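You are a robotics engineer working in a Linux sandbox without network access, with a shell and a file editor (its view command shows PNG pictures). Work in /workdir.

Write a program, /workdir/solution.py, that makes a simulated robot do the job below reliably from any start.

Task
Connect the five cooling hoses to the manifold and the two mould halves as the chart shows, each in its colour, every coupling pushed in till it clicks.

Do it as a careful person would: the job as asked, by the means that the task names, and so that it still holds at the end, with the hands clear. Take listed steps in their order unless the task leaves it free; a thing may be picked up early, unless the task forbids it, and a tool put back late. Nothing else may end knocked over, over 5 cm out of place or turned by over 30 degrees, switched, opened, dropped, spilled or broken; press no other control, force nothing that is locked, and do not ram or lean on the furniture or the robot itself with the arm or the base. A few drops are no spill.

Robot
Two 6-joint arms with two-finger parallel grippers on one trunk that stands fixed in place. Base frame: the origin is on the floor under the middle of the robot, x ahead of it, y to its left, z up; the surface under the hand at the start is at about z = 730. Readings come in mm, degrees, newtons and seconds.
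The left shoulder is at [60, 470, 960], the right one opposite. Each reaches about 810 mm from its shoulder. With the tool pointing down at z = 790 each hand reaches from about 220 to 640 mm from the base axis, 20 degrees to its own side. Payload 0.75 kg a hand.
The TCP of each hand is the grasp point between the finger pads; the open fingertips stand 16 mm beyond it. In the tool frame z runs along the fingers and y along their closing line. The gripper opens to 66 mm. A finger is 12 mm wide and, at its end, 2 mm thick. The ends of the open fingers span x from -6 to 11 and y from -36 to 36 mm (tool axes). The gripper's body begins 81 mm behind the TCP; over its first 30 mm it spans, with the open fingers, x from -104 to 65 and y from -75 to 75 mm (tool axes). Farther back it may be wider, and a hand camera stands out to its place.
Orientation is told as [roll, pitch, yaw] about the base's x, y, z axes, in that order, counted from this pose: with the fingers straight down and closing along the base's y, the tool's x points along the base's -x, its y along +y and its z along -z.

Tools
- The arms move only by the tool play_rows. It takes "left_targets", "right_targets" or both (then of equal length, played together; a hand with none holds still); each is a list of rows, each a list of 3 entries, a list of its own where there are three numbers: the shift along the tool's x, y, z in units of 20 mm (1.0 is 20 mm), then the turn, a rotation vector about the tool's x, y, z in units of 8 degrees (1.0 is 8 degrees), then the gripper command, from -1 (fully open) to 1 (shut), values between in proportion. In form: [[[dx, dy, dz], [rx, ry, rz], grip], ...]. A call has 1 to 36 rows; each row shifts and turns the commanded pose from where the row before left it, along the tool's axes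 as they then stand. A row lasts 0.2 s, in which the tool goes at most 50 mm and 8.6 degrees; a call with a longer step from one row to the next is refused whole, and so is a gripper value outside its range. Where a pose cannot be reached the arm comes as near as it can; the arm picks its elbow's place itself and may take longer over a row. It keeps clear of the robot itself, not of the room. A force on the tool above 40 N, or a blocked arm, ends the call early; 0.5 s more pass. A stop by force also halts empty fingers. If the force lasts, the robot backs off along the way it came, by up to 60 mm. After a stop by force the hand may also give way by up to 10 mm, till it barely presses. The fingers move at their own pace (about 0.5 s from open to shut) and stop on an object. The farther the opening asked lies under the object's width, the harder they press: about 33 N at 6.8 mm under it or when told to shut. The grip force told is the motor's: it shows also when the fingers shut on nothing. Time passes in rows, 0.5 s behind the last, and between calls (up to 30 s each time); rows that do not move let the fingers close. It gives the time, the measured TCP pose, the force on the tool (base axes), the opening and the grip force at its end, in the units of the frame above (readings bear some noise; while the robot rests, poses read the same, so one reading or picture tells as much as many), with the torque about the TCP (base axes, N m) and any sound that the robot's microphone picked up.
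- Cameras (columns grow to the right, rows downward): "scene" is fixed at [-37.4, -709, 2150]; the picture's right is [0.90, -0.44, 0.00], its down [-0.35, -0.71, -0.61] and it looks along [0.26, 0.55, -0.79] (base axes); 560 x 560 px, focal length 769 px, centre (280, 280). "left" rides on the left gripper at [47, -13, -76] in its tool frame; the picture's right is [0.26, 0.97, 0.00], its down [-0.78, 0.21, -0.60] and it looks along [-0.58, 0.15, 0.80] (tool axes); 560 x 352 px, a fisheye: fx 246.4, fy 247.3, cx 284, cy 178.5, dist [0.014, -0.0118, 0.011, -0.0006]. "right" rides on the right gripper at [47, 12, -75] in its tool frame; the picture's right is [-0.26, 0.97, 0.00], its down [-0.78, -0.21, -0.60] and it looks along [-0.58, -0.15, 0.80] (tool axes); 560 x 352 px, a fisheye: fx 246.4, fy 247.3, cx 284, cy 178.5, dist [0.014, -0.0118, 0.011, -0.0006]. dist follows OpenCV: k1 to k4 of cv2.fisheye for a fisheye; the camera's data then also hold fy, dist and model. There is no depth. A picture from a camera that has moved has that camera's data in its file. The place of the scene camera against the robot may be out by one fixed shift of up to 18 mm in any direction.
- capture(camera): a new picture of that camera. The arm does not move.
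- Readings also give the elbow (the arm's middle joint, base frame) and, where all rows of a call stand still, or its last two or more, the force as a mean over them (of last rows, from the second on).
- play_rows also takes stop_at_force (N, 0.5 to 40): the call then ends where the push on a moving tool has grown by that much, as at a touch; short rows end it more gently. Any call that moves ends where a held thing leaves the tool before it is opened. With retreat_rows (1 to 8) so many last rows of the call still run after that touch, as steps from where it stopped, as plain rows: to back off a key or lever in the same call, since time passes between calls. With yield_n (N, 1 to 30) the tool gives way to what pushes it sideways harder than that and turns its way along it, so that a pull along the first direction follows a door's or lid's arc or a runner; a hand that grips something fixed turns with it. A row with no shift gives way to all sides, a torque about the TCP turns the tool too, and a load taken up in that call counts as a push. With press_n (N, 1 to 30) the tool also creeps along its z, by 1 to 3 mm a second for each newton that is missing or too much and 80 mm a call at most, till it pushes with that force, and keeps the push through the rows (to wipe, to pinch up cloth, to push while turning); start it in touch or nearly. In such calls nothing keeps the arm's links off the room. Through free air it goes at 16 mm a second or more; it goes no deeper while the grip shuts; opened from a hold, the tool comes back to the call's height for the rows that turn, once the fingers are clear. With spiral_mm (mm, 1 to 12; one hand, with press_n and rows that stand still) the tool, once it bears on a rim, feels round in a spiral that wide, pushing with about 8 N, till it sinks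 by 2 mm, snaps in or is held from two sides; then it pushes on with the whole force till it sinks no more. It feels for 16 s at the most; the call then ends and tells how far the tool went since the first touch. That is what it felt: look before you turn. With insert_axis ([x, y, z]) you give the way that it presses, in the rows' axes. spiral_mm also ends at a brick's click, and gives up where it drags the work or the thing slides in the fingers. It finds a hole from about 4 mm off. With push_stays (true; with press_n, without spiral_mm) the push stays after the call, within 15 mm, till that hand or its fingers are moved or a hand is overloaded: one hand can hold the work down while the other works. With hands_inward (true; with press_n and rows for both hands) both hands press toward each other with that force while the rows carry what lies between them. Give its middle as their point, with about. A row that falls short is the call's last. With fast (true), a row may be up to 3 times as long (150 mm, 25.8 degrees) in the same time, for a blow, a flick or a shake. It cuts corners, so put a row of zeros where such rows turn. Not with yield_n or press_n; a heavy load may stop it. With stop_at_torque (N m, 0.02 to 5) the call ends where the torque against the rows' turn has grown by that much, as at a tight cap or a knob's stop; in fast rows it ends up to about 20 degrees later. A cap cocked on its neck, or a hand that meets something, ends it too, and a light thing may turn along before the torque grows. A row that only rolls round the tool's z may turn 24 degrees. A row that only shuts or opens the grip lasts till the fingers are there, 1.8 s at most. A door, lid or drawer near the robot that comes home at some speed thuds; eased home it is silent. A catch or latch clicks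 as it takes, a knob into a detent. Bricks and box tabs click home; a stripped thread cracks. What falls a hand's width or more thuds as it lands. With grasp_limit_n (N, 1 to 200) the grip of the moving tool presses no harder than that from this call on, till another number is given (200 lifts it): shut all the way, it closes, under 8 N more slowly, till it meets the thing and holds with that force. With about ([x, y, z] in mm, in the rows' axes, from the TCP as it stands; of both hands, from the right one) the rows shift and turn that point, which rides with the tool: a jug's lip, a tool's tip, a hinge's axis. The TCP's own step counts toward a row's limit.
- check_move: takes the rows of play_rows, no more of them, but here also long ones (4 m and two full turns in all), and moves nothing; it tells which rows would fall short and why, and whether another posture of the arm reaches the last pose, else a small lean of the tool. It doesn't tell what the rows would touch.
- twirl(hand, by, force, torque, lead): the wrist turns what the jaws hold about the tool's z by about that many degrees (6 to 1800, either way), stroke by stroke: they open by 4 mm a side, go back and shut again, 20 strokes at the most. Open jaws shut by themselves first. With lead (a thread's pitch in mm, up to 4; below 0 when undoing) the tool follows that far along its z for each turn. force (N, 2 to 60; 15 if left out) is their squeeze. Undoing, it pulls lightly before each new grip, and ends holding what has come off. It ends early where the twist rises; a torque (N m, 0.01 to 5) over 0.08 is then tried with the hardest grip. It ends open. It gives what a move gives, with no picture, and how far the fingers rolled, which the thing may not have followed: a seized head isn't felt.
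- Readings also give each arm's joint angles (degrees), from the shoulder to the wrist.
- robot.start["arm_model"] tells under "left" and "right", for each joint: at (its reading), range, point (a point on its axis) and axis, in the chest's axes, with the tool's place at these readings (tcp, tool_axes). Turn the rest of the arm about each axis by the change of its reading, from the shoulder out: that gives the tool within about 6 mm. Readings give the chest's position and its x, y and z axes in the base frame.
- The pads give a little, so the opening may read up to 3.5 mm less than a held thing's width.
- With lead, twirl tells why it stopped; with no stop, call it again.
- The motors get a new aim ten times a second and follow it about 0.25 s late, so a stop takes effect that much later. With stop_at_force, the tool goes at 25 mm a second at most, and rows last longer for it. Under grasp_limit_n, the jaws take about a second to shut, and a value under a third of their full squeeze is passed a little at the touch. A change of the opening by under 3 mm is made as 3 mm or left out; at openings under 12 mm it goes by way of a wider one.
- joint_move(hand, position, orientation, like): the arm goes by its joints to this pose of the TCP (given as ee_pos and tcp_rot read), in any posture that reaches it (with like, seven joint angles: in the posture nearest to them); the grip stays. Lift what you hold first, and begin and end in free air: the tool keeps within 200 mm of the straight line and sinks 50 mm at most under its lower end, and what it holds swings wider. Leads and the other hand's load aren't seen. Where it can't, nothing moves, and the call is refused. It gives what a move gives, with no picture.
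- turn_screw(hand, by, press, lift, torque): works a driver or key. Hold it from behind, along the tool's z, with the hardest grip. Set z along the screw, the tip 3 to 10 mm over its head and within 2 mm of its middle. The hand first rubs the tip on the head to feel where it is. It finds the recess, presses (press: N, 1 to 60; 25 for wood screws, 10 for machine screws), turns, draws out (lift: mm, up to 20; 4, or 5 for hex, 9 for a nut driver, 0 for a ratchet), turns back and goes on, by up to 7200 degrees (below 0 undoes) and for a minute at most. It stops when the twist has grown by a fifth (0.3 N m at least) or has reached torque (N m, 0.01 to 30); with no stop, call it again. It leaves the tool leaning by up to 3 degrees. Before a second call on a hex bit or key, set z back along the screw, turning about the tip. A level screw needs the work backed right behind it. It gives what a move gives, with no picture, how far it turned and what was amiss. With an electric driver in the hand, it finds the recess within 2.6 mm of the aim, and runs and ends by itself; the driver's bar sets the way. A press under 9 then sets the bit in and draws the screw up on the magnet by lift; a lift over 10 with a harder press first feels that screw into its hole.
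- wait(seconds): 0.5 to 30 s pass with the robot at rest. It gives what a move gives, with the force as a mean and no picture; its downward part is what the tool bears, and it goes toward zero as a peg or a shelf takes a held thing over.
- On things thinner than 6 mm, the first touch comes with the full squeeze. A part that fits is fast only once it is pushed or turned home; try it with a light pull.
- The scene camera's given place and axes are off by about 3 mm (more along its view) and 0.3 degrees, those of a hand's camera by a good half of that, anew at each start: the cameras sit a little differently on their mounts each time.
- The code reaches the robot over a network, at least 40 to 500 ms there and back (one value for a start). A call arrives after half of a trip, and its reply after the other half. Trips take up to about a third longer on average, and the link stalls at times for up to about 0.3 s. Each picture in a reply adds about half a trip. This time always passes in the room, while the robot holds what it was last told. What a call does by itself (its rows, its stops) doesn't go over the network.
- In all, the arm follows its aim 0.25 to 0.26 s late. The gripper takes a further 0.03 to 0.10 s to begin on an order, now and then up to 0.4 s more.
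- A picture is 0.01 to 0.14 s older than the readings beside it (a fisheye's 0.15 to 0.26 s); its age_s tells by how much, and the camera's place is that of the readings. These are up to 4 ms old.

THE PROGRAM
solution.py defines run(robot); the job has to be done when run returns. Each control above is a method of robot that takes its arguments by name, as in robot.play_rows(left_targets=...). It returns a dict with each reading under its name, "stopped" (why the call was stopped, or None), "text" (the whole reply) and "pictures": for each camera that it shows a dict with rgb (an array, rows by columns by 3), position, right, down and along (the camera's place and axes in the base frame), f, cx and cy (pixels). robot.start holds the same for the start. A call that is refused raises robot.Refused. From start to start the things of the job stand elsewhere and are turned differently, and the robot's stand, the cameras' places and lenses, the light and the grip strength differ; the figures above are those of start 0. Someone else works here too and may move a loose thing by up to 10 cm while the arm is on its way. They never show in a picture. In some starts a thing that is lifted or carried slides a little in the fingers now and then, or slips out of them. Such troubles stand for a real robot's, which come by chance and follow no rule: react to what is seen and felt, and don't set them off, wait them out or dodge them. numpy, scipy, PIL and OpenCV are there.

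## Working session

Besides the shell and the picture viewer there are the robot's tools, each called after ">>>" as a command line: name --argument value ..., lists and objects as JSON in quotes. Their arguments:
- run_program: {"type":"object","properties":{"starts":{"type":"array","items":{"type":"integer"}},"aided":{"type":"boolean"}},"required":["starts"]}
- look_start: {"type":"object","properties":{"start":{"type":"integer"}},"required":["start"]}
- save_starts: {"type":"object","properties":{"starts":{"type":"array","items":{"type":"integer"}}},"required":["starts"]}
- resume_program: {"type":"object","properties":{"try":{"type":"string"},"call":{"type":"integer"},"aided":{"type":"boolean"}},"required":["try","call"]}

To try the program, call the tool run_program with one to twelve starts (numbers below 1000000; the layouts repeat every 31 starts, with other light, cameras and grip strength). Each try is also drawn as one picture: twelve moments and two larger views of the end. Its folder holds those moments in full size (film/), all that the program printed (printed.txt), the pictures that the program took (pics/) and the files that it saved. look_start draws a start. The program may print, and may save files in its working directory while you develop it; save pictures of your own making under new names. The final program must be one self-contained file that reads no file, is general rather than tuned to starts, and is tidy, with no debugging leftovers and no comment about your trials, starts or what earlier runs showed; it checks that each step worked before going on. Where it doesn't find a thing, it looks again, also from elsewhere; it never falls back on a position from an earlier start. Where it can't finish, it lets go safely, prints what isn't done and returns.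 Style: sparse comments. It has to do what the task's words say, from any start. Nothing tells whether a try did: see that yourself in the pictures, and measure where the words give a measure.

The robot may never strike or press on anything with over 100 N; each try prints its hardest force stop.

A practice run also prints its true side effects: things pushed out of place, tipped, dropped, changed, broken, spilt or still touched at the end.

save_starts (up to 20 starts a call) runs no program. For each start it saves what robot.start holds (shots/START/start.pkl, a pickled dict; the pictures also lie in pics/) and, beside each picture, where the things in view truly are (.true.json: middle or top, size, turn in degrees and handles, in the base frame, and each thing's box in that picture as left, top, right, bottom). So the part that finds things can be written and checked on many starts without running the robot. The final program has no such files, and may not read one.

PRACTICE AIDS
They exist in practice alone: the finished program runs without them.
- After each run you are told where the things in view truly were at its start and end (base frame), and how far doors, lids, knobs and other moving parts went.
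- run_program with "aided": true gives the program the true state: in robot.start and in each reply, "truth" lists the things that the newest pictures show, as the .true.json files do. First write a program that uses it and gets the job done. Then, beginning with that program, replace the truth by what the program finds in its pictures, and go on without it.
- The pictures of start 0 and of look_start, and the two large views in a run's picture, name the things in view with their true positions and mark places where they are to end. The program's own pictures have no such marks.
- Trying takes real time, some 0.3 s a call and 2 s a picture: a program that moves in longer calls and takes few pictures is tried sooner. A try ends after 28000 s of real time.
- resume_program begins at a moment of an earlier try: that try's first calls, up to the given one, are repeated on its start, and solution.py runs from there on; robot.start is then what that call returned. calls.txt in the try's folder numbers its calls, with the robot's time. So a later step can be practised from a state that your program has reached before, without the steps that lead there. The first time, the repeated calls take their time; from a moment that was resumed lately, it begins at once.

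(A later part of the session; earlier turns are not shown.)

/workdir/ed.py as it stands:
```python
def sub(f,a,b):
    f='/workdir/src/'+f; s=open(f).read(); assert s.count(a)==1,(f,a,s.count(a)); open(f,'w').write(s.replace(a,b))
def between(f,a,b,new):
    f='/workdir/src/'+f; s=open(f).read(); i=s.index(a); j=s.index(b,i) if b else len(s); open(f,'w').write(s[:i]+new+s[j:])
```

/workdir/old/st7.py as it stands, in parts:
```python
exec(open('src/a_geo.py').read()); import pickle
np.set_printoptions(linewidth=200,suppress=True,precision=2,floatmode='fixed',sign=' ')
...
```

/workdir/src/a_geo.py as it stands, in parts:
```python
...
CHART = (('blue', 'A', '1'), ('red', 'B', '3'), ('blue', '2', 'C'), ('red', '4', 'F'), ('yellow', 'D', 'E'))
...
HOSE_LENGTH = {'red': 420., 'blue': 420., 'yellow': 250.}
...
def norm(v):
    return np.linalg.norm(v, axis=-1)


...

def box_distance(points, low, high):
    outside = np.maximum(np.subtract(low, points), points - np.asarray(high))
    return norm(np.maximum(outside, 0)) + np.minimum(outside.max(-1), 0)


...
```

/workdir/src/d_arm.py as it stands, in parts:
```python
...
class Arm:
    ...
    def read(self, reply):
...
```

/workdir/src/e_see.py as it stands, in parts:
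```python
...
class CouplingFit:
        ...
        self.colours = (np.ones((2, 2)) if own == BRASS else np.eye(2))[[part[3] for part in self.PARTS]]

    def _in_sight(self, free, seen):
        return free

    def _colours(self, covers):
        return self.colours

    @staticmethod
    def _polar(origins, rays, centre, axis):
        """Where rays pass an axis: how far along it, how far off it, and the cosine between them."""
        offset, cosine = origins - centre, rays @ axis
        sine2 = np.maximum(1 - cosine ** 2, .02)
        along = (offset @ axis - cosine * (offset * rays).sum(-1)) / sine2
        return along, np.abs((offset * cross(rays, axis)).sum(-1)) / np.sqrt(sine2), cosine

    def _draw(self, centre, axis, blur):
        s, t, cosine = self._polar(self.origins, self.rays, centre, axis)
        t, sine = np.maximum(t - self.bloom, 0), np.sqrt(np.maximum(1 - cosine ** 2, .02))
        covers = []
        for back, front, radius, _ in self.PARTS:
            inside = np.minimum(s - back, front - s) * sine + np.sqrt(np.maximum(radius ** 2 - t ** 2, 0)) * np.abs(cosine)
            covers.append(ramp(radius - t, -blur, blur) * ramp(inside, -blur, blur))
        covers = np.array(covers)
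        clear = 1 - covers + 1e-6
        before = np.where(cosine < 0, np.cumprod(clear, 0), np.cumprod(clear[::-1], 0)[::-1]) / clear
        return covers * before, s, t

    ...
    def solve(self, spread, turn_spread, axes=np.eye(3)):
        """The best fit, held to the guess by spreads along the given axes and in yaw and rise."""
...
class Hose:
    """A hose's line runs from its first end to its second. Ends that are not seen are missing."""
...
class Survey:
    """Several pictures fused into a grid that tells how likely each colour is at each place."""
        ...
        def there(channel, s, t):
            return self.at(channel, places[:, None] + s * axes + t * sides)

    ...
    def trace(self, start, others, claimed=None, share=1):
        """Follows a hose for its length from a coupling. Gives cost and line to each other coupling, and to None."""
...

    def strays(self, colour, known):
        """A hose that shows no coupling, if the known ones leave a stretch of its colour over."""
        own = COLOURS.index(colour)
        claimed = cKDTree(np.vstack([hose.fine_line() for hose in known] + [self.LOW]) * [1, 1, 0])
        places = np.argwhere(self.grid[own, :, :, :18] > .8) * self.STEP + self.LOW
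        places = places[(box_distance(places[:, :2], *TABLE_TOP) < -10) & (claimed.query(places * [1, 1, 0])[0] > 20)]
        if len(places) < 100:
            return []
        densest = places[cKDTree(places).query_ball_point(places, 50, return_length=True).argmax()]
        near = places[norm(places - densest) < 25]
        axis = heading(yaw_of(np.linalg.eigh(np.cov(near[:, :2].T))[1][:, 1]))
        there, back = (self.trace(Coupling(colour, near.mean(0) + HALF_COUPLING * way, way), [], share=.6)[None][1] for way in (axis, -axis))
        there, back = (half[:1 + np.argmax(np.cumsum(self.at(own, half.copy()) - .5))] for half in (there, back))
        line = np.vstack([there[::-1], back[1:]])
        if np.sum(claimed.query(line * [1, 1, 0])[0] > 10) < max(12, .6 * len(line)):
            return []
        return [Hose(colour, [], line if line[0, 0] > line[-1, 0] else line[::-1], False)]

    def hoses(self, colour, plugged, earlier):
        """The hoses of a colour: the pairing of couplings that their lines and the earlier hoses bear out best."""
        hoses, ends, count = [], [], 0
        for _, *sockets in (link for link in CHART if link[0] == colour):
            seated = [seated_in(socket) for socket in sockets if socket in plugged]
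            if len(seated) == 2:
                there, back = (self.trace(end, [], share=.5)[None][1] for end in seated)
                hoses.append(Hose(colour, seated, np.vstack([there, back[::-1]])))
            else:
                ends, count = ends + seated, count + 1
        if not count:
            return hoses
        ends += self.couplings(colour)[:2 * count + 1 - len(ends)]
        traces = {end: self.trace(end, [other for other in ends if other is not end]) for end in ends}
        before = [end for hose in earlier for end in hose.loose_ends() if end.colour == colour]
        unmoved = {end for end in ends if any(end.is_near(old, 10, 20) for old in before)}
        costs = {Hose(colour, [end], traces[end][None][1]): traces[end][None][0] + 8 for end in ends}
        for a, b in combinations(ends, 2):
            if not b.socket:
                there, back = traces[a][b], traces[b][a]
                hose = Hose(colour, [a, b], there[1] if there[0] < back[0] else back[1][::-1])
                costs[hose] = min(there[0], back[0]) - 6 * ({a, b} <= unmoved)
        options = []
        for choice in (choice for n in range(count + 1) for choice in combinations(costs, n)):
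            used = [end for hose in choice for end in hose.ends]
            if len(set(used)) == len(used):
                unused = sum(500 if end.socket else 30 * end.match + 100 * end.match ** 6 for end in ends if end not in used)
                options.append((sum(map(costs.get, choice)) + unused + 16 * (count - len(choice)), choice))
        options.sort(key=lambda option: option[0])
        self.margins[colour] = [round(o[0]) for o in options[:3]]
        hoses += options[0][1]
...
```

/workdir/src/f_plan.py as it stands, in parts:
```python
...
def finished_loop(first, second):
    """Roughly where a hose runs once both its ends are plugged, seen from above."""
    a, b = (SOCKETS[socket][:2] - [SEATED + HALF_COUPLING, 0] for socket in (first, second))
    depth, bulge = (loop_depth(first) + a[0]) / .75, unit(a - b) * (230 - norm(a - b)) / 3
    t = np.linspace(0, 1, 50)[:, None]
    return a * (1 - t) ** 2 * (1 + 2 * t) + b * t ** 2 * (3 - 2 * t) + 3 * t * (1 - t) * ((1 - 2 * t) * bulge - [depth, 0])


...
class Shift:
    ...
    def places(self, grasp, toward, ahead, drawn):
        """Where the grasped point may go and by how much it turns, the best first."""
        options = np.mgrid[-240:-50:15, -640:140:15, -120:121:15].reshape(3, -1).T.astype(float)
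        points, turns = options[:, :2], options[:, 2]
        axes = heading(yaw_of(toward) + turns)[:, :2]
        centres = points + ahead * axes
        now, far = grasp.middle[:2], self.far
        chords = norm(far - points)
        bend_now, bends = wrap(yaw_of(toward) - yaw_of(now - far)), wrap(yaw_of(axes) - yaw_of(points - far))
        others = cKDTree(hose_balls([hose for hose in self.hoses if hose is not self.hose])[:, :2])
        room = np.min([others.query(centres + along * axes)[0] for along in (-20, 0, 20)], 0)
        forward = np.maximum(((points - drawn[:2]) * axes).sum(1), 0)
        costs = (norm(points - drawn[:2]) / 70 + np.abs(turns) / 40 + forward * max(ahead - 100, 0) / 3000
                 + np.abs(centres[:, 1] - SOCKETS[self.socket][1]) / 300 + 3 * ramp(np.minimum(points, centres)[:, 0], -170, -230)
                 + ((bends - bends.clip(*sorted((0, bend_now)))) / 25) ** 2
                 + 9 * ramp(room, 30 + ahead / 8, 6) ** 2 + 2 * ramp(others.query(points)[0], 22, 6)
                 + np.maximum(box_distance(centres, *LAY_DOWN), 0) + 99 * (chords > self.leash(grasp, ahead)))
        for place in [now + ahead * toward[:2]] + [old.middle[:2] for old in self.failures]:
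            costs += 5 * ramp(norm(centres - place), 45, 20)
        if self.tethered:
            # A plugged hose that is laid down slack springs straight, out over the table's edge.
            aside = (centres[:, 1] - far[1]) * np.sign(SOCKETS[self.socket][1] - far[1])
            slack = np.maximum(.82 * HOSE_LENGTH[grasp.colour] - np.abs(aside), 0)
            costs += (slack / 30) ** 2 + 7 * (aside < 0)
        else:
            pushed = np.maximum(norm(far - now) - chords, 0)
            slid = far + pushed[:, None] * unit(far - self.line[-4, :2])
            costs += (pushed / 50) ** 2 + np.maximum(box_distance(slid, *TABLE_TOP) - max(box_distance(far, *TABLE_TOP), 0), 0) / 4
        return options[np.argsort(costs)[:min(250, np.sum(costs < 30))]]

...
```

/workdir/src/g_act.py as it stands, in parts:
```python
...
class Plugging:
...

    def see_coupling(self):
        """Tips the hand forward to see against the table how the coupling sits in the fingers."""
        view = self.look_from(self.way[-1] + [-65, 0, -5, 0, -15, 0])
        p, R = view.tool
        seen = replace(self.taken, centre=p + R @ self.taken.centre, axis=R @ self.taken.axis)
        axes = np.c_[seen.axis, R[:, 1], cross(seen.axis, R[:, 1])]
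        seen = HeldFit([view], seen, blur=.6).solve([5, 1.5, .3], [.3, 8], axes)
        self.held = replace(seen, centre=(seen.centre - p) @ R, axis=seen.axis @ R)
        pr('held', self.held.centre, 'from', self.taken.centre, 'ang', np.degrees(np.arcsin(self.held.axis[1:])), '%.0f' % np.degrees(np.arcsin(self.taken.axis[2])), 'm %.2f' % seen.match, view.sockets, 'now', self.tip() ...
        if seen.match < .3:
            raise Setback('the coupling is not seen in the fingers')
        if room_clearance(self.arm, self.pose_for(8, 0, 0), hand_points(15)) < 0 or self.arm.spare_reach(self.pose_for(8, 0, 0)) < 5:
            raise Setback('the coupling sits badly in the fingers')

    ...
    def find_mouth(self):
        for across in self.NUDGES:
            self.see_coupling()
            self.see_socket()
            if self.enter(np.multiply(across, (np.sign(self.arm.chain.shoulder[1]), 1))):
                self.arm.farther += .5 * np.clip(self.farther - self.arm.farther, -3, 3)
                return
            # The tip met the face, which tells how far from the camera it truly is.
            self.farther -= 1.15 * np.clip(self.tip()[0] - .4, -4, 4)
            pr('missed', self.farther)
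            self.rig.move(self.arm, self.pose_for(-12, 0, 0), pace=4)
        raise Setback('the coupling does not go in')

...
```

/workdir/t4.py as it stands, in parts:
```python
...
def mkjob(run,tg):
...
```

View /workdir/v/a.png

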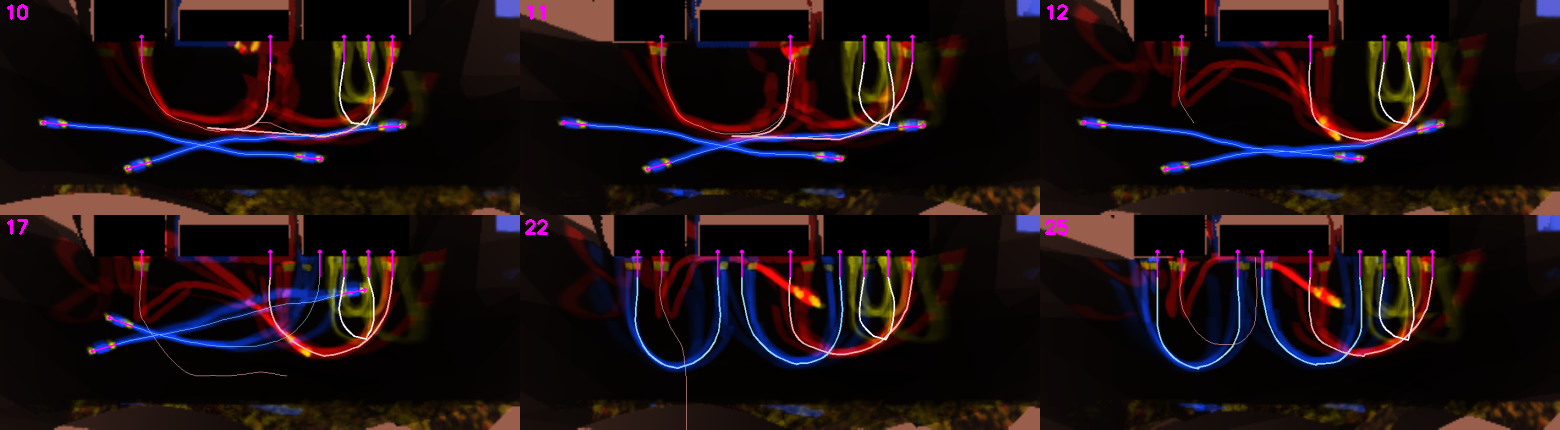

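```bash
cd /workdir && ls runs/031_start52 runs/031_start52/film | head -60; cat shot.py; sed -n '/^399 /,/^565 /p' runs/031_start52/out.txt | cut -c1-220 | head -120
```

```text
runs/031_start52:
calls.txt
film
film.png
log.pkl
out.txt
pics
printed.txt
solution.py
top01.png
top02.png
top03.png
top04.png
top05.png
top06.png
top07.png
top08.png
top09.png
top10.png
top11.png
top12.png
top13.png
top14.png
top15.png
top16.png
top17.png
top18.png
top19.png
top20.png
top21.png
top22.png
top23.png
top24.png
top25.png
top26.png
top27.png

runs/031_start52/film:
00_0s.png
01_85s.png
02_127s.png
03_221s.png
04_347s.png
05_487s.png
06_753s.png
07_979s.png
08_1212s.png
09_1492s.png
10_1743s.png
11_2077s.png
exec(open('t5.py').read().split("if __name__")[0])
ims=[];names=[];last=None
for a in sys.argv[1:]:
    run,cs=a.split(':'); L=rawlog(run)
    for c in cs.split(','):
        v=view_at(L,int(c)-L[0][3]['base']); im=v.rgb[...,::-1].copy()
        k,_=cv2.findContours(v.free.astype(np.uint8),cv2.RETR_LIST,cv2.CHAIN_APPROX_NONE); cv2.drawContours(im,k,-1,(0,255,0),1)
        ims.append(im); names.append('%s %s'%(run,c))
mont(ims,3,'v/a.png',names)
399 survey 9 {'red': [11, 93, 519], 'blue': [4, 41, 145]} cpu 141
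399    red True B 0 m1.00 [ -85.3 -383.5   10.3] -66 m0.89 
399    blue True [-209.9 -348.4    8.3] -96 m1.05 [-148.6  113.1    8.5] 84 m1.05 
399    blue True [-224.9  -39.    10.1] 107 m0.99 [-153.6 -497.6    9.2] -87 m0.61 
399    seated B [-12.3   0.2  -0.6] 1.05 4 [-12.9  -1.1  -0.3] 0.81 F [-13.2   0.   -0.3] 1.05 D [-13.3   1.2   0.3] 1.05 E [-13.8  -0.5  -0.3] 1.02
399   option red 1 3 -124 snags 3.0 cover 6.0 sequel 13.4 left 4.0
399 PLUG red 3 left [ -87.  -379.1   11.4  -66.    29.1   -7. ] 30.0 cpu 141
402 hover [ -84.2 -385.3    8.4] [ 1.1 -1.8 -1.9] -66 1 m 1.06 TRUE [-0.  -6.2  1.2] tilt 90
404 hover [ -83.5 -386.2    8.2] [ 0.6 -0.9 -0.2] -66 1 m 1.06 TRUE [-0.7 -5.2  1.4] tilt 90
409 down 5.0 [ 1.1  4.3  3.8  0.2 -0.3  0.3] [-5.8  6.5  2.2]
410 down 2.0 [ 0.6  2.5  0.9  0.1 -0.3  0.2] [-5.8  6.4  3.1]
411 down -1.0 [ 0.8  2.3  0.8  0.1 -0.3  0.3] [-7.1  8.7  6.7]
413 shut 14.4 [ 2.1  1.7  1.2  0.1 -0.   0.5] [-0.7  1.8  0.4]
414 carry 0 [-1.3 -0.3 -5.3] [ 5.9 -6.5 -4.7] 14.4
415 carry 1 [ 0.6  1.5 -1.1] [ 6.5 -5.9 -5.2] 14.4
416 carry 2 [0.1 0.5 1.4] [ 6.5 -6.8 -4.7] 14.4
417 carry 3 [-2.2 -6.3  2.1] [ 6.9 -9.5 -5.2] 14.4
419 held [-7.3  2.2 19. ] from [-3.6 -0.  17.1] ang [ 0.3 15.9] 26 m 0.70 ['C', '3'] now [-43.4  -0.4  -6.7] TRUE [-1.6 -7.4  2.7] tilt 75
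421 rings ['C', '3'] [-28.4  -1.5  -3.5]
424 near [-3.  -0.9  0.1]
425 touch [-0.3  0.3 -0.9] [-7.2  2.3  1.5]
426 push 6 [6.6 0.2 2.8] [-10.5   4.5   0.6]
427 push 10 [8.5 0.3 2.8] [-19.3   5.2   5. ]
428 push 14 [ 9.5 -0.3 -0.1] [-18.8   0.7   3.7]
429 push 17 [11.2  0.2 -0.5] [-22.5   4.7  -0.8]
430 push 20 [13.   0.3 -2. ] [-18.9  -1.8   1.1]
431 push 23 [13.6  0.4 -1.4] [-22.9   1.    1. ]
438 ferrule 8.6 [-1.2  0.2 -0.1 -0.  -0.1 -0.1]
439 push 12 [-6.1 -0.2  0.4] [-16.8   2.9   1.4]
440 push 17 [-5.3 -2.5  2. ] [-22.4   4.5   2.2]
441 push 21 [-5.1 -2.3  1.7] [-27.3   3.4   2.3]
442 push 25 [-5.  -2.5  1.4] [-27.3   2.4   3.8]
443 push 28 [-4.5 -2.7  1.5] [-26.8  -0.9   3.1]
448 ferrule 12.4 [ 0.3 -1.   0.1 -0.1 -0.1 -0. ]
449 push 12 [ 1.9  0.1 -0.3] [-20.6   5.2   1.3]
450 push 17 [ 2.5 -0.5  0.4] [-21.6   2.9   3.4]
451 push 21 [ 2.9 -1.   0.1] [-26.4   2.3   4.6]
452 push 25 [ 3.3 -1.4  0.9] [-32.3   7.    5.9]
453 push 28 [38.3 19.  11.6] [-6.9 -5.4  1.3]
459 ferrule 0.0 [-0.5  0.7 -0.2  0.   0.1  0.1]
459 SETBACK the coupling did not click
464 seats B [-11.9  -1.   -0. ] 1.06
467 seats 3 [-18.8   6.7  -0.1] 0.07 4 [-13.3  -0.2   0. ] 1.06
470 seats D [-11.9   2.1  -0.1] 0.83 E [-13.4  -0.1   0. ] 1.05 F [-12.7   1.1   0.1] 1.05
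470 RESEAT 3 [ -12. -234.   46.] cpu 144
473 reseat 3 [-13.3   8.5  -0. ] 0.4220678008481565 TRUE [ -3.5 -12.  -28.3] tilt 57
478 ferrule 0.0 [ 0.9 -2.1  0.3 -0.   0.2 -0.2]
492 survey 10 {'red': [28, 516], 'blue': [2, 184, 184]} cpu 153
492    red True B 0 m1.00 [-172.2 -383.7   44.7]
492    blue True [-153.8 -497.5    9.5] -87 m1.06 [-224.2  -38.7    9.7] 107 m1.06 
492    blue True [-148.3  113.4    8.4] 84 m1.06 [-210.3 -348.5    8.5] -96 m1.05 
492    seated B [-12.   -0.2  -0.2] 1.05 4 [-14.2   0.8  -2.3] 0.62 F [-13.5   0.5  -0.5] 1.05 D [-14.1   1.2  -0.5] 0.98 E [-14.9  -0.5   0.3] 0.95
492   option red 1 3 -137 snags 0.0 cover 3.1 sequel 13.3 None
492 SHIFT red 3 left False [-170.6 -343.9   42.7  -99.7    0.     0. ] 22.0 by [-158.1 -270.9   97.7  -99.7] 93 to [-120.  -295.    30.   -99.7] cpu 155
495 hover hose [ 0.5 -0.1  0. ] 0.85
497 hover hose [ 0.5 -0.1  0. ] 0.86
500 down 5.0 [ 0.3  1.   6.1 -0.1  0.   0.1] [-0.1  0.1  2. ]
501 down 2.0 [-0.1  1.7  1.2 -0.1 -0.3 -0.2] [-4.6  7.2  2.1]
502 down -1.0 [ 0.   1.2 -0.7 -0.1 -0.2 -0.1] [-2.4  4.1  1.6]
503 shut 6.0 [ 0.5  0.4 -1.7 -0.1 -0.1 -0. ] [-2.3  4.7  1.7]
504 carry 0 [ 0.2  3.5 -8. ] [ 1.2 -1.7 -4.8] 6.0
505    ** stopped in row 7 (left hand): the force on the tool passed its limit at 40 N (the readings are from after the stop); the commanded pose is now the measured one None
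505 carry 1 [  1.  -35.1  13.9] [ 2.4 -6.1 -4. ] 6.2
508 SETBACK the hose is caught
513 seats B [-11.9  -0.9  -0. ] 1.05
516 seats 4 [-13.5   0.1   0.1] 1.06
519 seats D [-12.    1.7  -0.1] 0.74 E [-13.3  -0.4   0. ] 0.95 F [-14.3   0.8   0. ] 1.05
531 survey 11 {'red': [23, 516], 'blue': [2, 96, 186]} cpu 165
531    red True B 0 m1.00 [ -32.2 -287.2   26.7]
531    blue True [-224.7  -39.    10.3] 107 m1.06 [-153.5 -497.7    9.6] -87 m1.06 
531    blue True [-209.9 -348.1    8.4] -96 m1.06 [-148.8  113.5    8.2] 84 m0.90 
531    seated B [-12.1  -0.3  -0.2] 1.05 4 [-12.7   2.7   0.9] 0.77 F [-14.6   1.   -0.6] 1.05 D [-13.1   1.3   0.7] 1.05 E [-14.1   0.2  -0.1] 1.02
531   option red 1 3 -118 snags 0.0 cover 1.4 sequel 12.9 None
531 SHIFT red 3 left False [-163.7 -141.7   16.8 -104.5   -4.     0. ] 22.0 by [-145.9  -72.9  166.9 -104.5] 175 to [ -60.   -85.    30.  -104.5] cpu 165
534 hover hose [ 1.5 -0.4  0. ] 0.89
536 hover hose [ 0. -0.  0.] 0.89
541 down 5.0 [ 1.1 -1.5  5.3 -0.4  0.3  0.5] [ 0.8 -1.4  2.4]
542 down 2.0 [ 1.7 -0.9  2.1 -0.2  0.2  0.5] [-1.1  1.3  2.9]
543 down -1.0 [ 0.7 -0.3 -1.4  0.   0.1  0.2] [-3.6  2.7  2.1]
544 shut 6.0 [ 0.8 -0.2 -1.4 -0.1  0.   0.2] [-2.4  3.7  0.8]
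545 carry 0 [ 1.2 -0.4 -1.8] [ 0.3  0.3 -4.8] 6.0
546 carry 1 [ 1.7 -0.9 -2. ] [ 3.2 -1.5 -8.1] 6.0
547 carry 2 [-2.2 -2.4  0.3] [-7.4  1.3 -1.4] 6.0
562 survey 12 {'red': [168, 261, 540], 'blue': [1, 124, 156]} cpu 174
562    red True B 0 m1.00 [-146.8  -66.3  386. ]
562    blue True [-155.7 -495.1    9.5] -76 m1.06 [-227.8  -35.2    9.3] 99 m0.97 
562    blue True [-148.5  113.4    8.3] 84 m1.04 [-210.2 -348.3    8.8] -96 m1.02 
562    seated B [-12.3   0.9  -0.3] 1.05 4 [-13.6   0.1  -0.3] 0.88 F [-14.9   0.4  -0.6] 1.05 D [-13.2   1.2   0.3] 1.05 E [-14.1  -0.4  -0.3] 1.05
562   option red 1 3 -129 snags 0.0 cover 0.0 sequel 11.2 None
562   option blue 1 C -180 snags 0.0 cover 4.6 sequel 5.2 left 6.4
562   option blue 0 A -180 snags 0.0 cover 0.0 sequel 11.2 left 1.2
562   option blue 1 2 -195 snags 0.0 cover 0.0 sequel 14.2 left 1.1
562   option blue 1 1 -180 snags 0.0 cover 4.6 sequel 12.6 left 3.8
562   option blue 1 A -195 snags 0.0 cover 0.0 sequel 18.8 left 1.2
562   option blue 0 C -195 snags 0.0 cover 3.6 sequel 20.9 right 6.0
562 PLUG blue C left [-209.8 -344.4    8.5  -95.5   20.1    0. ] 21.0 cpu 176
565 hover [-210.9 -349.8    8. ] [-0.7 -1.5 -0.8] -96 2 m 1.06 TRUE [ 0.3 -3.6  1.8] tilt 90
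```

```bash
cd /workdir && python3 shot.py 031_start52:482,483,486,552,553,555,556,1008,1011
```

```text
(no output)
```

View /workdir/v/a.png

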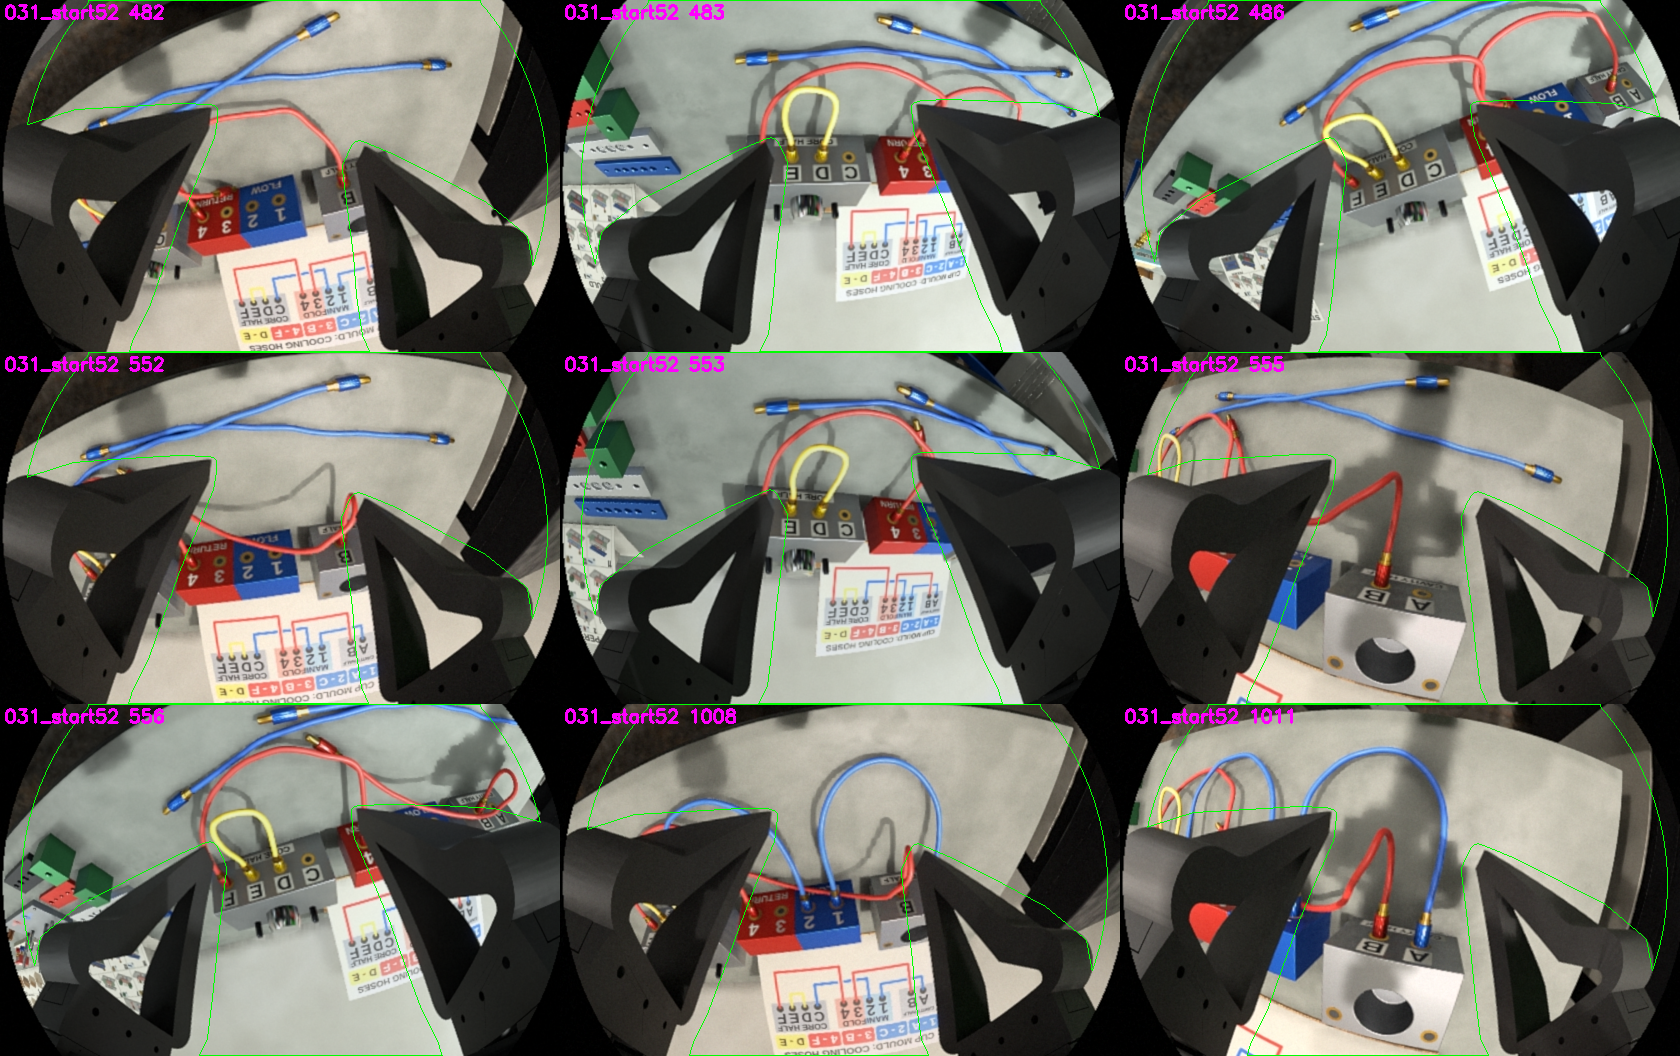

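```bash
cd /workdir && cp -r src old/src_0630 && cat > /tmp/e1.py <<'EOF'
exec(open('/workdir/ed.py').read())
sub('e_see.py', """                there, back = (self.trace(end, [], share=.5)[None][1] for end in seated)
                hoses.append(Hose(colour, seated, np.vstack([there, back[::-1]])))
""", """                hoses.append(self.joined(*seated, *(self.trace(a, [b]) for a, b in (seated, seated[::-1])))[1])
""")
sub('e_see.py', """                there, back = traces[a][b], traces[b][a]
                hose = Hose(colour, [a, b], there[1] if there[0] < back[0] else back[1][::-1])
                costs[hose] = min(there[0], back[0]) - 6 * ({a, b} <= unmoved)
""", """                cost, hose = self.joined(a, b, traces[a], traces[b])
                costs[hose] = cost - 6 * ({a, b} <= unmoved)
""")
sub('e_see.py', """    def strays(self, colour, known):""", """    @staticmethod
    def joined(a, b, there, back):
        \"\"\"The cost of a hose between two couplings, and that hose. Where both traces lose it, its middle is bridged.\"\"\"
        (cost_a, from_a), (cost_b, from_b) = there[None], back[None]
        n = len(from_a) // 4
        bridge = np.linspace(from_a[n], from_b[n], len(from_a) - 2 * n)
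        bridging = max(cost_a, cost_b) + 60 + max(norm(bridge[0] - bridge[-1]) - Survey.STRIDE * len(bridge), 0)
        options = there[b], (back[a][0], back[a][1][::-1]), (bridging, np.vstack([from_a[:n], bridge, from_b[:n][::-1]]))
        cost, line = min(options, key=lambda option: option[0])
        return cost, Hose(a.colour, [a, b], line)

    def strays(self, colour, known):""")
sub('f_plan.py', """            costs += (slack / 30) ** 2 + 7 * (aside < 0)
""", """            squeezed = np.maximum(.75 * (HOSE_LENGTH[grasp.colour] - ahead) - chords, 0)
            costs += (slack / 30) ** 2 + 7 * (aside < 0) + (squeezed / 20) ** 2
""")
sub('g_act.py', ".solve([5, 1.5, .3], [.3, 8], axes)", ".solve([5, 1.5, .3], [.3, 4 if jolted else 2], axes)")
sub('g_act.py', "    def see_coupling(self):", "    def see_coupling(self, jolted):")
sub('g_act.py', """        for across in self.NUDGES:
            self.see_coupling()
""", """        for misses, across in enumerate(self.NUDGES):
            self.see_coupling(misses > 0)
""")
EOF
python3 /tmp/e1.py; cat dev.py | head -20; python3 t4.py 031_start52:10 031_start52:11 031_start52:12 031_start52:13 031_start52:22 031_start52:25
```

```text
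import glob,pickle,sys,time
for f in sorted(glob.glob('/workdir/src/[a-w]_*.py')): exec(compile(open(f).read(),f,'exec'))
from mont import mont
np.set_printoptions(linewidth=200,suppress=True,precision=1)
def told(o,h): return np.array(o[h+'_ee_pos']),Rotation.from_euler('xyz',o[h+'_tcp_rot'],degrees=True).as_matrix()@TOOL_DOWN
def old_views(run):
    L=pickle.load(open(run+'/log.pkl','rb')); st=L[0][2]
    K={h:Chain(st['arm_model'][h],np.array(st['chest position'])) for h in SIDES}; cal=Calibration(K); out=[]
    for e in L:
        n,k,o=e[:3]
        if n!='capture': last=o; continue
        h=k['camera']
        if h=='scene': continue
        q=K[h].ik(*told(last,h),np.radians(np.array(last[h+'_joint angles'])[JOINTS]))
        v=View(o['pictures'][h],told(last,h),last[h+'_gripper_width']); v.rgb=o['pictures'][h]['rgb']; v.side=h; v.q=q; v.truth=o.get('truth')
        v.before=cal.place(v,h,q).project(cal.RINGS)
        v.seen=cal.observe(v,h,q); out.append(v)
    return cal,out
def overlay(v):
    im=v.rgb[...,::-1].copy(); cs,_=cv2.findContours(v.free.astype(np.uint8),cv2.RETR_LIST,cv2.CHAIN_APPROX_NONE); cv2.drawContours(im,cs,-1,(0,255,0),1)
== 031_start52:10
   red True B 0 m1.00 [ -44.5 -230.1   53.1]
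   blue True [-153.8 -497.5    9.5] -87 m1.06 [-224.2  -38.7    9.7] 107 m1.06 
   blue True [-148.3  113.4    8.4] 84 m1.06 [-210.3 -348.5    8.5] -96 m1.05 
  option red 1 3 -113 snags 0.0 cover 0.0 sequel 13.3 None
SHIFT red 3 left False [ -63.9 -264.5   52.1 -137.    13.8   13. ] 22.0 by [-139.1 -297.2  104.1 -137. ] 93 to [-135. -370.   30. -167.] 
time 1.4
== 031_start52:11
   red True B 0 m1.00 [ -35.  -280.1   36.5]
   blue True [-224.7  -39.    10.3] 107 m1.06 [-153.5 -497.7    9.6] -87 m1.06 
   blue True [-209.9 -348.1    8.4] -96 m1.06 [-148.8  113.5    8.2] 84 m0.90 
  option red 1 3 -120 snags 0.0 cover 2.9 sequel 12.9 None
SHIFT red 3 left False [-149.3 -255.7   32.5  -47.     8.2    0. ] 22.0 by [-205.9 -195.1  153.   -47. ] 153 to [-150. -205.   30.  -77.] 
time 0.8
== 031_start52:12
   red True B 0 m1.00 [-146.8  -66.3  386. ]
   blue True [-155.7 -495.1    9.5] -76 m1.06 [-227.8  -35.2    9.3] 99 m0.97 
   blue True [-148.5  113.4    8.3] 84 m1.04 [-210.2 -348.3    8.8] -96 m1.02 
  option red 1 3 -129 snags 0.0 cover 0.0 sequel 11.2 None
  option blue 1 C -180 snags 0.0 cover 4.6 sequel 5.2 left 6.4
  option blue 0 A -180 snags 0.0 cover 0.0 sequel 11.2 left 1.2
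  option blue 1 2 -195 snags 0.0 cover 0.0 sequel 14.2 left 1.1
  option blue 1 1 -180 snags 0.0 cover 4.6 sequel 12.6 left 3.8
  option blue 1 A -195 snags 0.0 cover 0.0 sequel 18.8 left 1.2
  option blue 0 C -195 snags 0.0 cover 3.6 sequel 20.9 right 5.2
PLUG blue C left [-209.8 -344.4    8.5  -95.5   20.1    0. ] 21.0 
time 4.7
== 031_start52:13
   red True B 0 m1.00 [-413.9  -46.1   97. ]
   blue False C 0 m1.00 [-209.8  -23.9    9.6] 87 m1.06 
   blue False [-169.9 -495.8    9.5] -88 m1.06 [-238.6  -36.6    9.4] 105 m1.03 
  option red 1 3 -219 snags 0.0 cover 0.0 sequel 8.0 None
  option blue 1 2 -165 snags 0.0 cover 0.0 sequel 12.0 False
SHIFT blue 2 left True [-210.   -28.     9.2  -93.4   19.4    0. ] 30.0 by [-208.9   -9.8   85.   -93.4] 85 to [-165.   -25.    30.   -93.4] 
time 0.5
== 031_start52:22
   red True B 0 m1.00 [ -76.8 -309.5    9.9] -123 m0.95 
  option red 1 3 -64 snags 3.0 cover 1.8 sequel 0.0 None
SHIFT red 3 left False [ -31.4 -238.9    7.8 -119.6   -6.3   13. ] 17.0 by [ -70.  -172.9  168.  -119.6] 108 to [-120.  -340.    30.   -89.6] 
time 0.6
== 031_start52:25
   red False B 0 m1.00 [  -1.2 -178.1    4.3]
  option red 1 3 -95 snags 0.0 cover 0.0 sequel 0.0 None
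SHIFT red 3 left False [ -73.1 -180.8   71.4   -2.7  -20.     0. ] 22.0 by [-159.9 -178.2  138.    -2.7] 138 to [-210.  -250.    30.   -92.7] 
time 0.3
```

View /workdir/v/a.png

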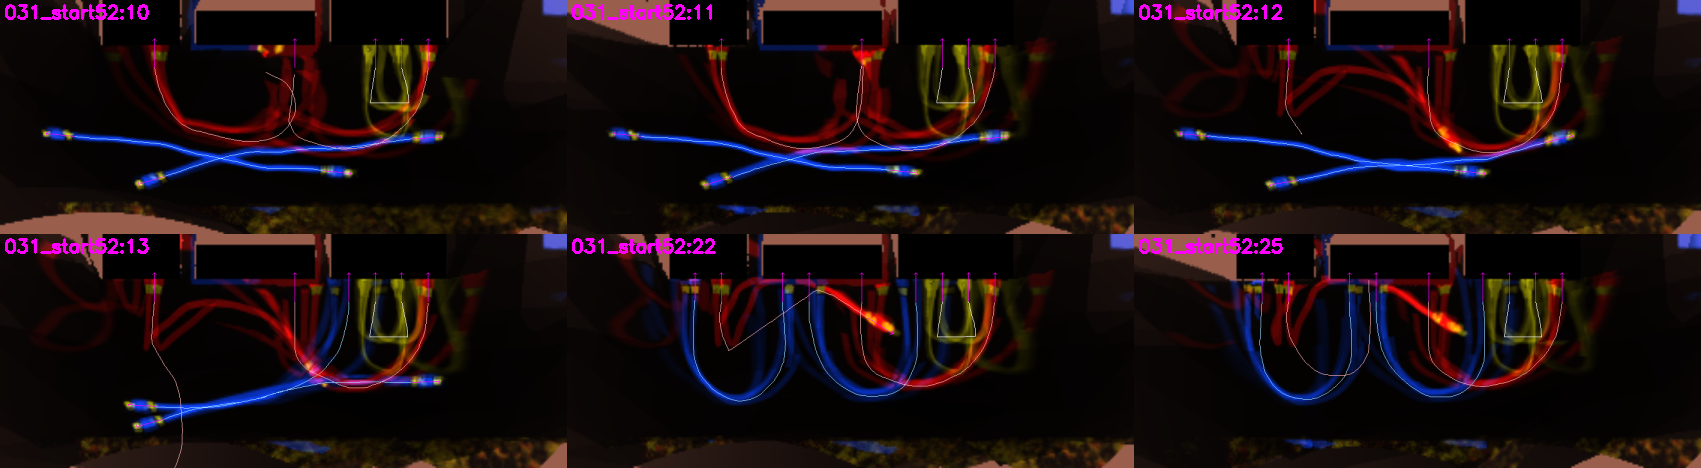

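```bash
cd /workdir && cat > /tmp/t20.py <<'EOF'
exec(open('t4.py').read().split("if __name__=='__main__':\n  ims")[0])
pr=lambda *a:None
for a in sys.argv[1:]:
    job=mkjob(*a.split(':')); sv=job.survey
    for c,*ss in CHART:
        if set(ss)<=job.plugged:
            A,B=map(seated_in,ss); t,b=sv.trace(A,[B]),sv.trace(B,[A])
            print(a,ss,'%.0f %.0f | %.0f %.0f'%(t[None][0],t[B][0],b[None][0],b[A][0]),t[None][1][-1],b[None][1][-1], t[B][1][-1], len(t[B][1]))
EOF
python3 /tmp/t20.py 031_start52:10 031_start52:12 031_start52:22 031_start33:11 031_start34:11 031_start55:11
```

```text
031_start52:10 ['4', 'F'] 19 22306 | 20 25 [-18.7 -40.9  41.6] [-158.  -168.7   28.2] [  0.4 -52.5  37.5] 45
031_start52:10 ['D', 'E'] 39 127 | 49 1250 [ -48.8 -496.5   17.5] [-228.3 -373.8   97.1] [ -30.8 -469.8   23.9] 28
031_start52:12 ['4', 'F'] 15 15 | 13 16 [ -37.  -499.4   45.9] [ -66.3 -213.1   44.5] [ -37.  -499.4   45.9] 43
031_start52:12 ['D', 'E'] 43 1153 | 50 1080 [-140.7 -475.4  156.3] [-218.8 -363.4  104.1] [-123.3 -474.9  133.5] 24
031_start52:22 ['A', '1'] 15 15 | 14 15 [ -34.3 -146.8   40.5] [-34.8   0.5  45.8] [ -35.3 -146.    46. ] 43
031_start52:22 ['2', 'C'] 14 15 | 14 15 [ -37.7 -368.1   44.6] [ -42.  -181.6   63.1] [ -37.7 -368.4   44.6] 43
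031_start52:22 ['4', 'F'] 16 17 | 17 18 [ -37.3 -500.5   44.7] [ -37.  -283.3   36.3] [ -37.9 -498.6   46. ] 43
031_start52:22 ['D', 'E'] 40 710 | 53 1248 [-129.  -471.9  150.1] [-186.9 -396.5  154.3] [ -81.1 -473.5  117. ] 26
031_start33:11 ['B', '3'] 17 1274 | 20 21 [-182.8 -325.1   15.7] [-24.8 -41.3  41.7] [-180.6 -303.6   22.6] 41
031_start33:11 ['2', 'C'] 17 18 | 17 18 [ -37.9 -367.2   49.9] [ -39.3 -185.3   46.9] [ -37.3 -367.2   45.8] 43
031_start33:11 ['D', 'E'] 45 1457 | 20 22 [-220.9 -372.9   97.3] [ -37.7 -409.6   39. ] [-213.6 -448.1  104.9] 24
031_start34:11 ['B', '3'] 17 21 | 15 22099 [ -25.4 -252.8   10. ] [ -45.9 -498.9   48.2] [ -33.9 -232.4   45.9] 43
031_start34:11 ['4', 'F'] 15 17 | 15 16 [ -36.  -500.1   50.3] [ -37.  -267.7   56.7] [ -35.6 -499.3   49. ] 43
031_start34:11 ['D', 'E'] 41 1419 | 18 19 [-175.2 -436.4  158.8] [ -32.  -409.6   39. ] [-206.7 -472.   106.9] 24
031_start55:11 ['A', '1'] 14 16 | 15 16 [ -43.4 -147.5   40. ] [-42.   -0.7  51.9] [ -41.2 -146.1   45.4] 43
031_start55:11 ['2', 'C'] 15 16 | 15 16 [ -35.  -368.7   41.9] [ -34.3 -190.1   40.5] [ -35.3 -368.7   46. ] 43
031_start55:11 ['D', 'E'] 19 20 | 19 19 [ -31.  -457.4   46. ] [ -35.9 -411.9   47.4] [ -31.5 -456.4   46. ] 26
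```

```bash
cd /workdir && cat > /tmp/e1.py <<'EOF'
exec(open('/workdir/ed.py').read())
sub('a_geo.py', """def box_distance(points, low, high):""", """def curve(a, from_a, b, from_b, count):
    \"\"\"Points of a smooth curve from a to b that leaves each along a given vector.\"\"\"
    t = np.linspace(0, 1, count)[:, None]
    return (1 - t) ** 2 * (a * (1 + 2 * t) + 3 * t * from_a) + t ** 2 * (b * (3 - 2 * t) + 3 * (1 - t) * from_b)


def box_distance(points, low, high):""")
sub('f_plan.py', """    t = np.linspace(0, 1, 50)[:, None]
    return a * (1 - t) ** 2 * (1 + 2 * t) + b * t ** 2 * (3 - 2 * t) + 3 * t * (1 - t) * ((1 - 2 * t) * bulge - [depth, 0])
""", """    return curve(a, bulge - [depth, 0], b, -bulge - [depth, 0], 50)
""")
sub('e_see.py', """        bridge = np.linspace(from_a[n], from_b[n], len(from_a) - 2 * n)
""", """        bridge = curve(from_a[n], from_a[n] - from_a[0], from_b[n], from_b[n] - from_b[0], len(from_a) - 2 * n)
""")
EOF
python3 /tmp/e1.py; python3 t4.py 031_start52:12 031_start52:22 031_start52:23 031_start52:24 031_start52:26 031_start33:11
```

```text
== 031_start52:12
   red True B 0 m1.00 [-146.8  -66.3  386. ]
   blue True [-155.7 -495.1    9.5] -76 m1.06 [-227.8  -35.2    9.3] 99 m0.97 
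   blue True [-148.5  113.4    8.3] 84 m1.04 [-210.2 -348.3    8.8] -96 m1.02 
  option red 1 3 -129 snags 0.0 cover 0.0 sequel 11.2 None
  option blue 1 C -180 snags 0.0 cover 4.6 sequel 5.2 left 6.4
  option blue 0 A -180 snags 0.0 cover 0.0 sequel 11.2 left 1.2
  option blue 1 2 -195 snags 0.0 cover 0.0 sequel 14.2 left 1.1
  option blue 1 1 -180 snags 0.0 cover 4.6 sequel 12.6 left 3.8
  option blue 1 A -195 snags 0.0 cover 0.0 sequel 18.8 left 1.2
  option blue 0 C -195 snags 0.0 cover 3.6 sequel 20.9 right 5.2
PLUG blue C left [-209.8 -344.4    8.5  -95.5   20.1    0. ] 21.0 
time 3.5
== 031_start52:22
   red True B 0 m1.00 [ -76.8 -309.5    9.9] -123 m0.95 
  option red 1 3 -68 snags 3.0 cover 1.8 sequel 0.0 None
SHIFT red 3 left False [ -31.4 -238.9    7.8 -119.6   -6.3   13. ] 17.0 by [ -70.  -172.9  168.  -119.6] 108 to [-180.  -310.    30.  -119.6] 
time 0.6
== 031_start52:23
   red True B 0 m1.00 [ -77.  -309.4   10. ] -123 m0.97 
  option red 1 3 -75 snags 3.0 cover 1.6 sequel 0.0 None
SHIFT red 3 left False [ -35.9 -238.    16.1 -113.   -22.1   13. ] 22.0 by [ -70.  -183.5  168.  -113. ] 108 to [-180. -310.   30. -113.] 
time 0.6
== 031_start52:24
   red True B 0 m1.00 [ -77.2 -309.6   10.2] -122 m1.06 
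  option red 1 3 -67 snags 3.0 cover 1.8 sequel 0.0 None
SHIFT red 3 left False [ -30.7 -240.6    9.    59.4   22.5  -13. ] 22.0 by [ -70.  -188.4  168.    59.4] 108 to [-180.  -310.    30.    59.4] 
time 0.5
== 031_start52:26
   red True B 0 m1.00 [ -76.9 -308.9    9.9] -123 m0.93 
  option red 1 3 -74 snags 3.0 cover 2.0 sequel 0.0 None
SHIFT red 3 left False [ -36.  -237.5   15.6 -110.5  -19.9   13. ] 22.0 by [ -70.  -180.7  168.  -110.5] 106 to [-210.  -325.    30.   -95.5] 
time 0.6
== 031_start33:11
   red True F 0 m1.00 [-168.7 -167.7    7. ]
   blue True [-128.2  120.6    9.3] 77 m1.05 [-230.  -332.3   10.1] -102 m1.03 
  option red 1 4 -150 snags 4.6 cover 0.1 sequel 5.3 None
SHIFT red 4 left False [-177.2 -207.9    7.8 -100.7   22.     0. ] 17.0 by [-187.2 -260.3  153.  -100.7] 93 to [-135.  -175.    30.  -100.7] 
time 1.1
```

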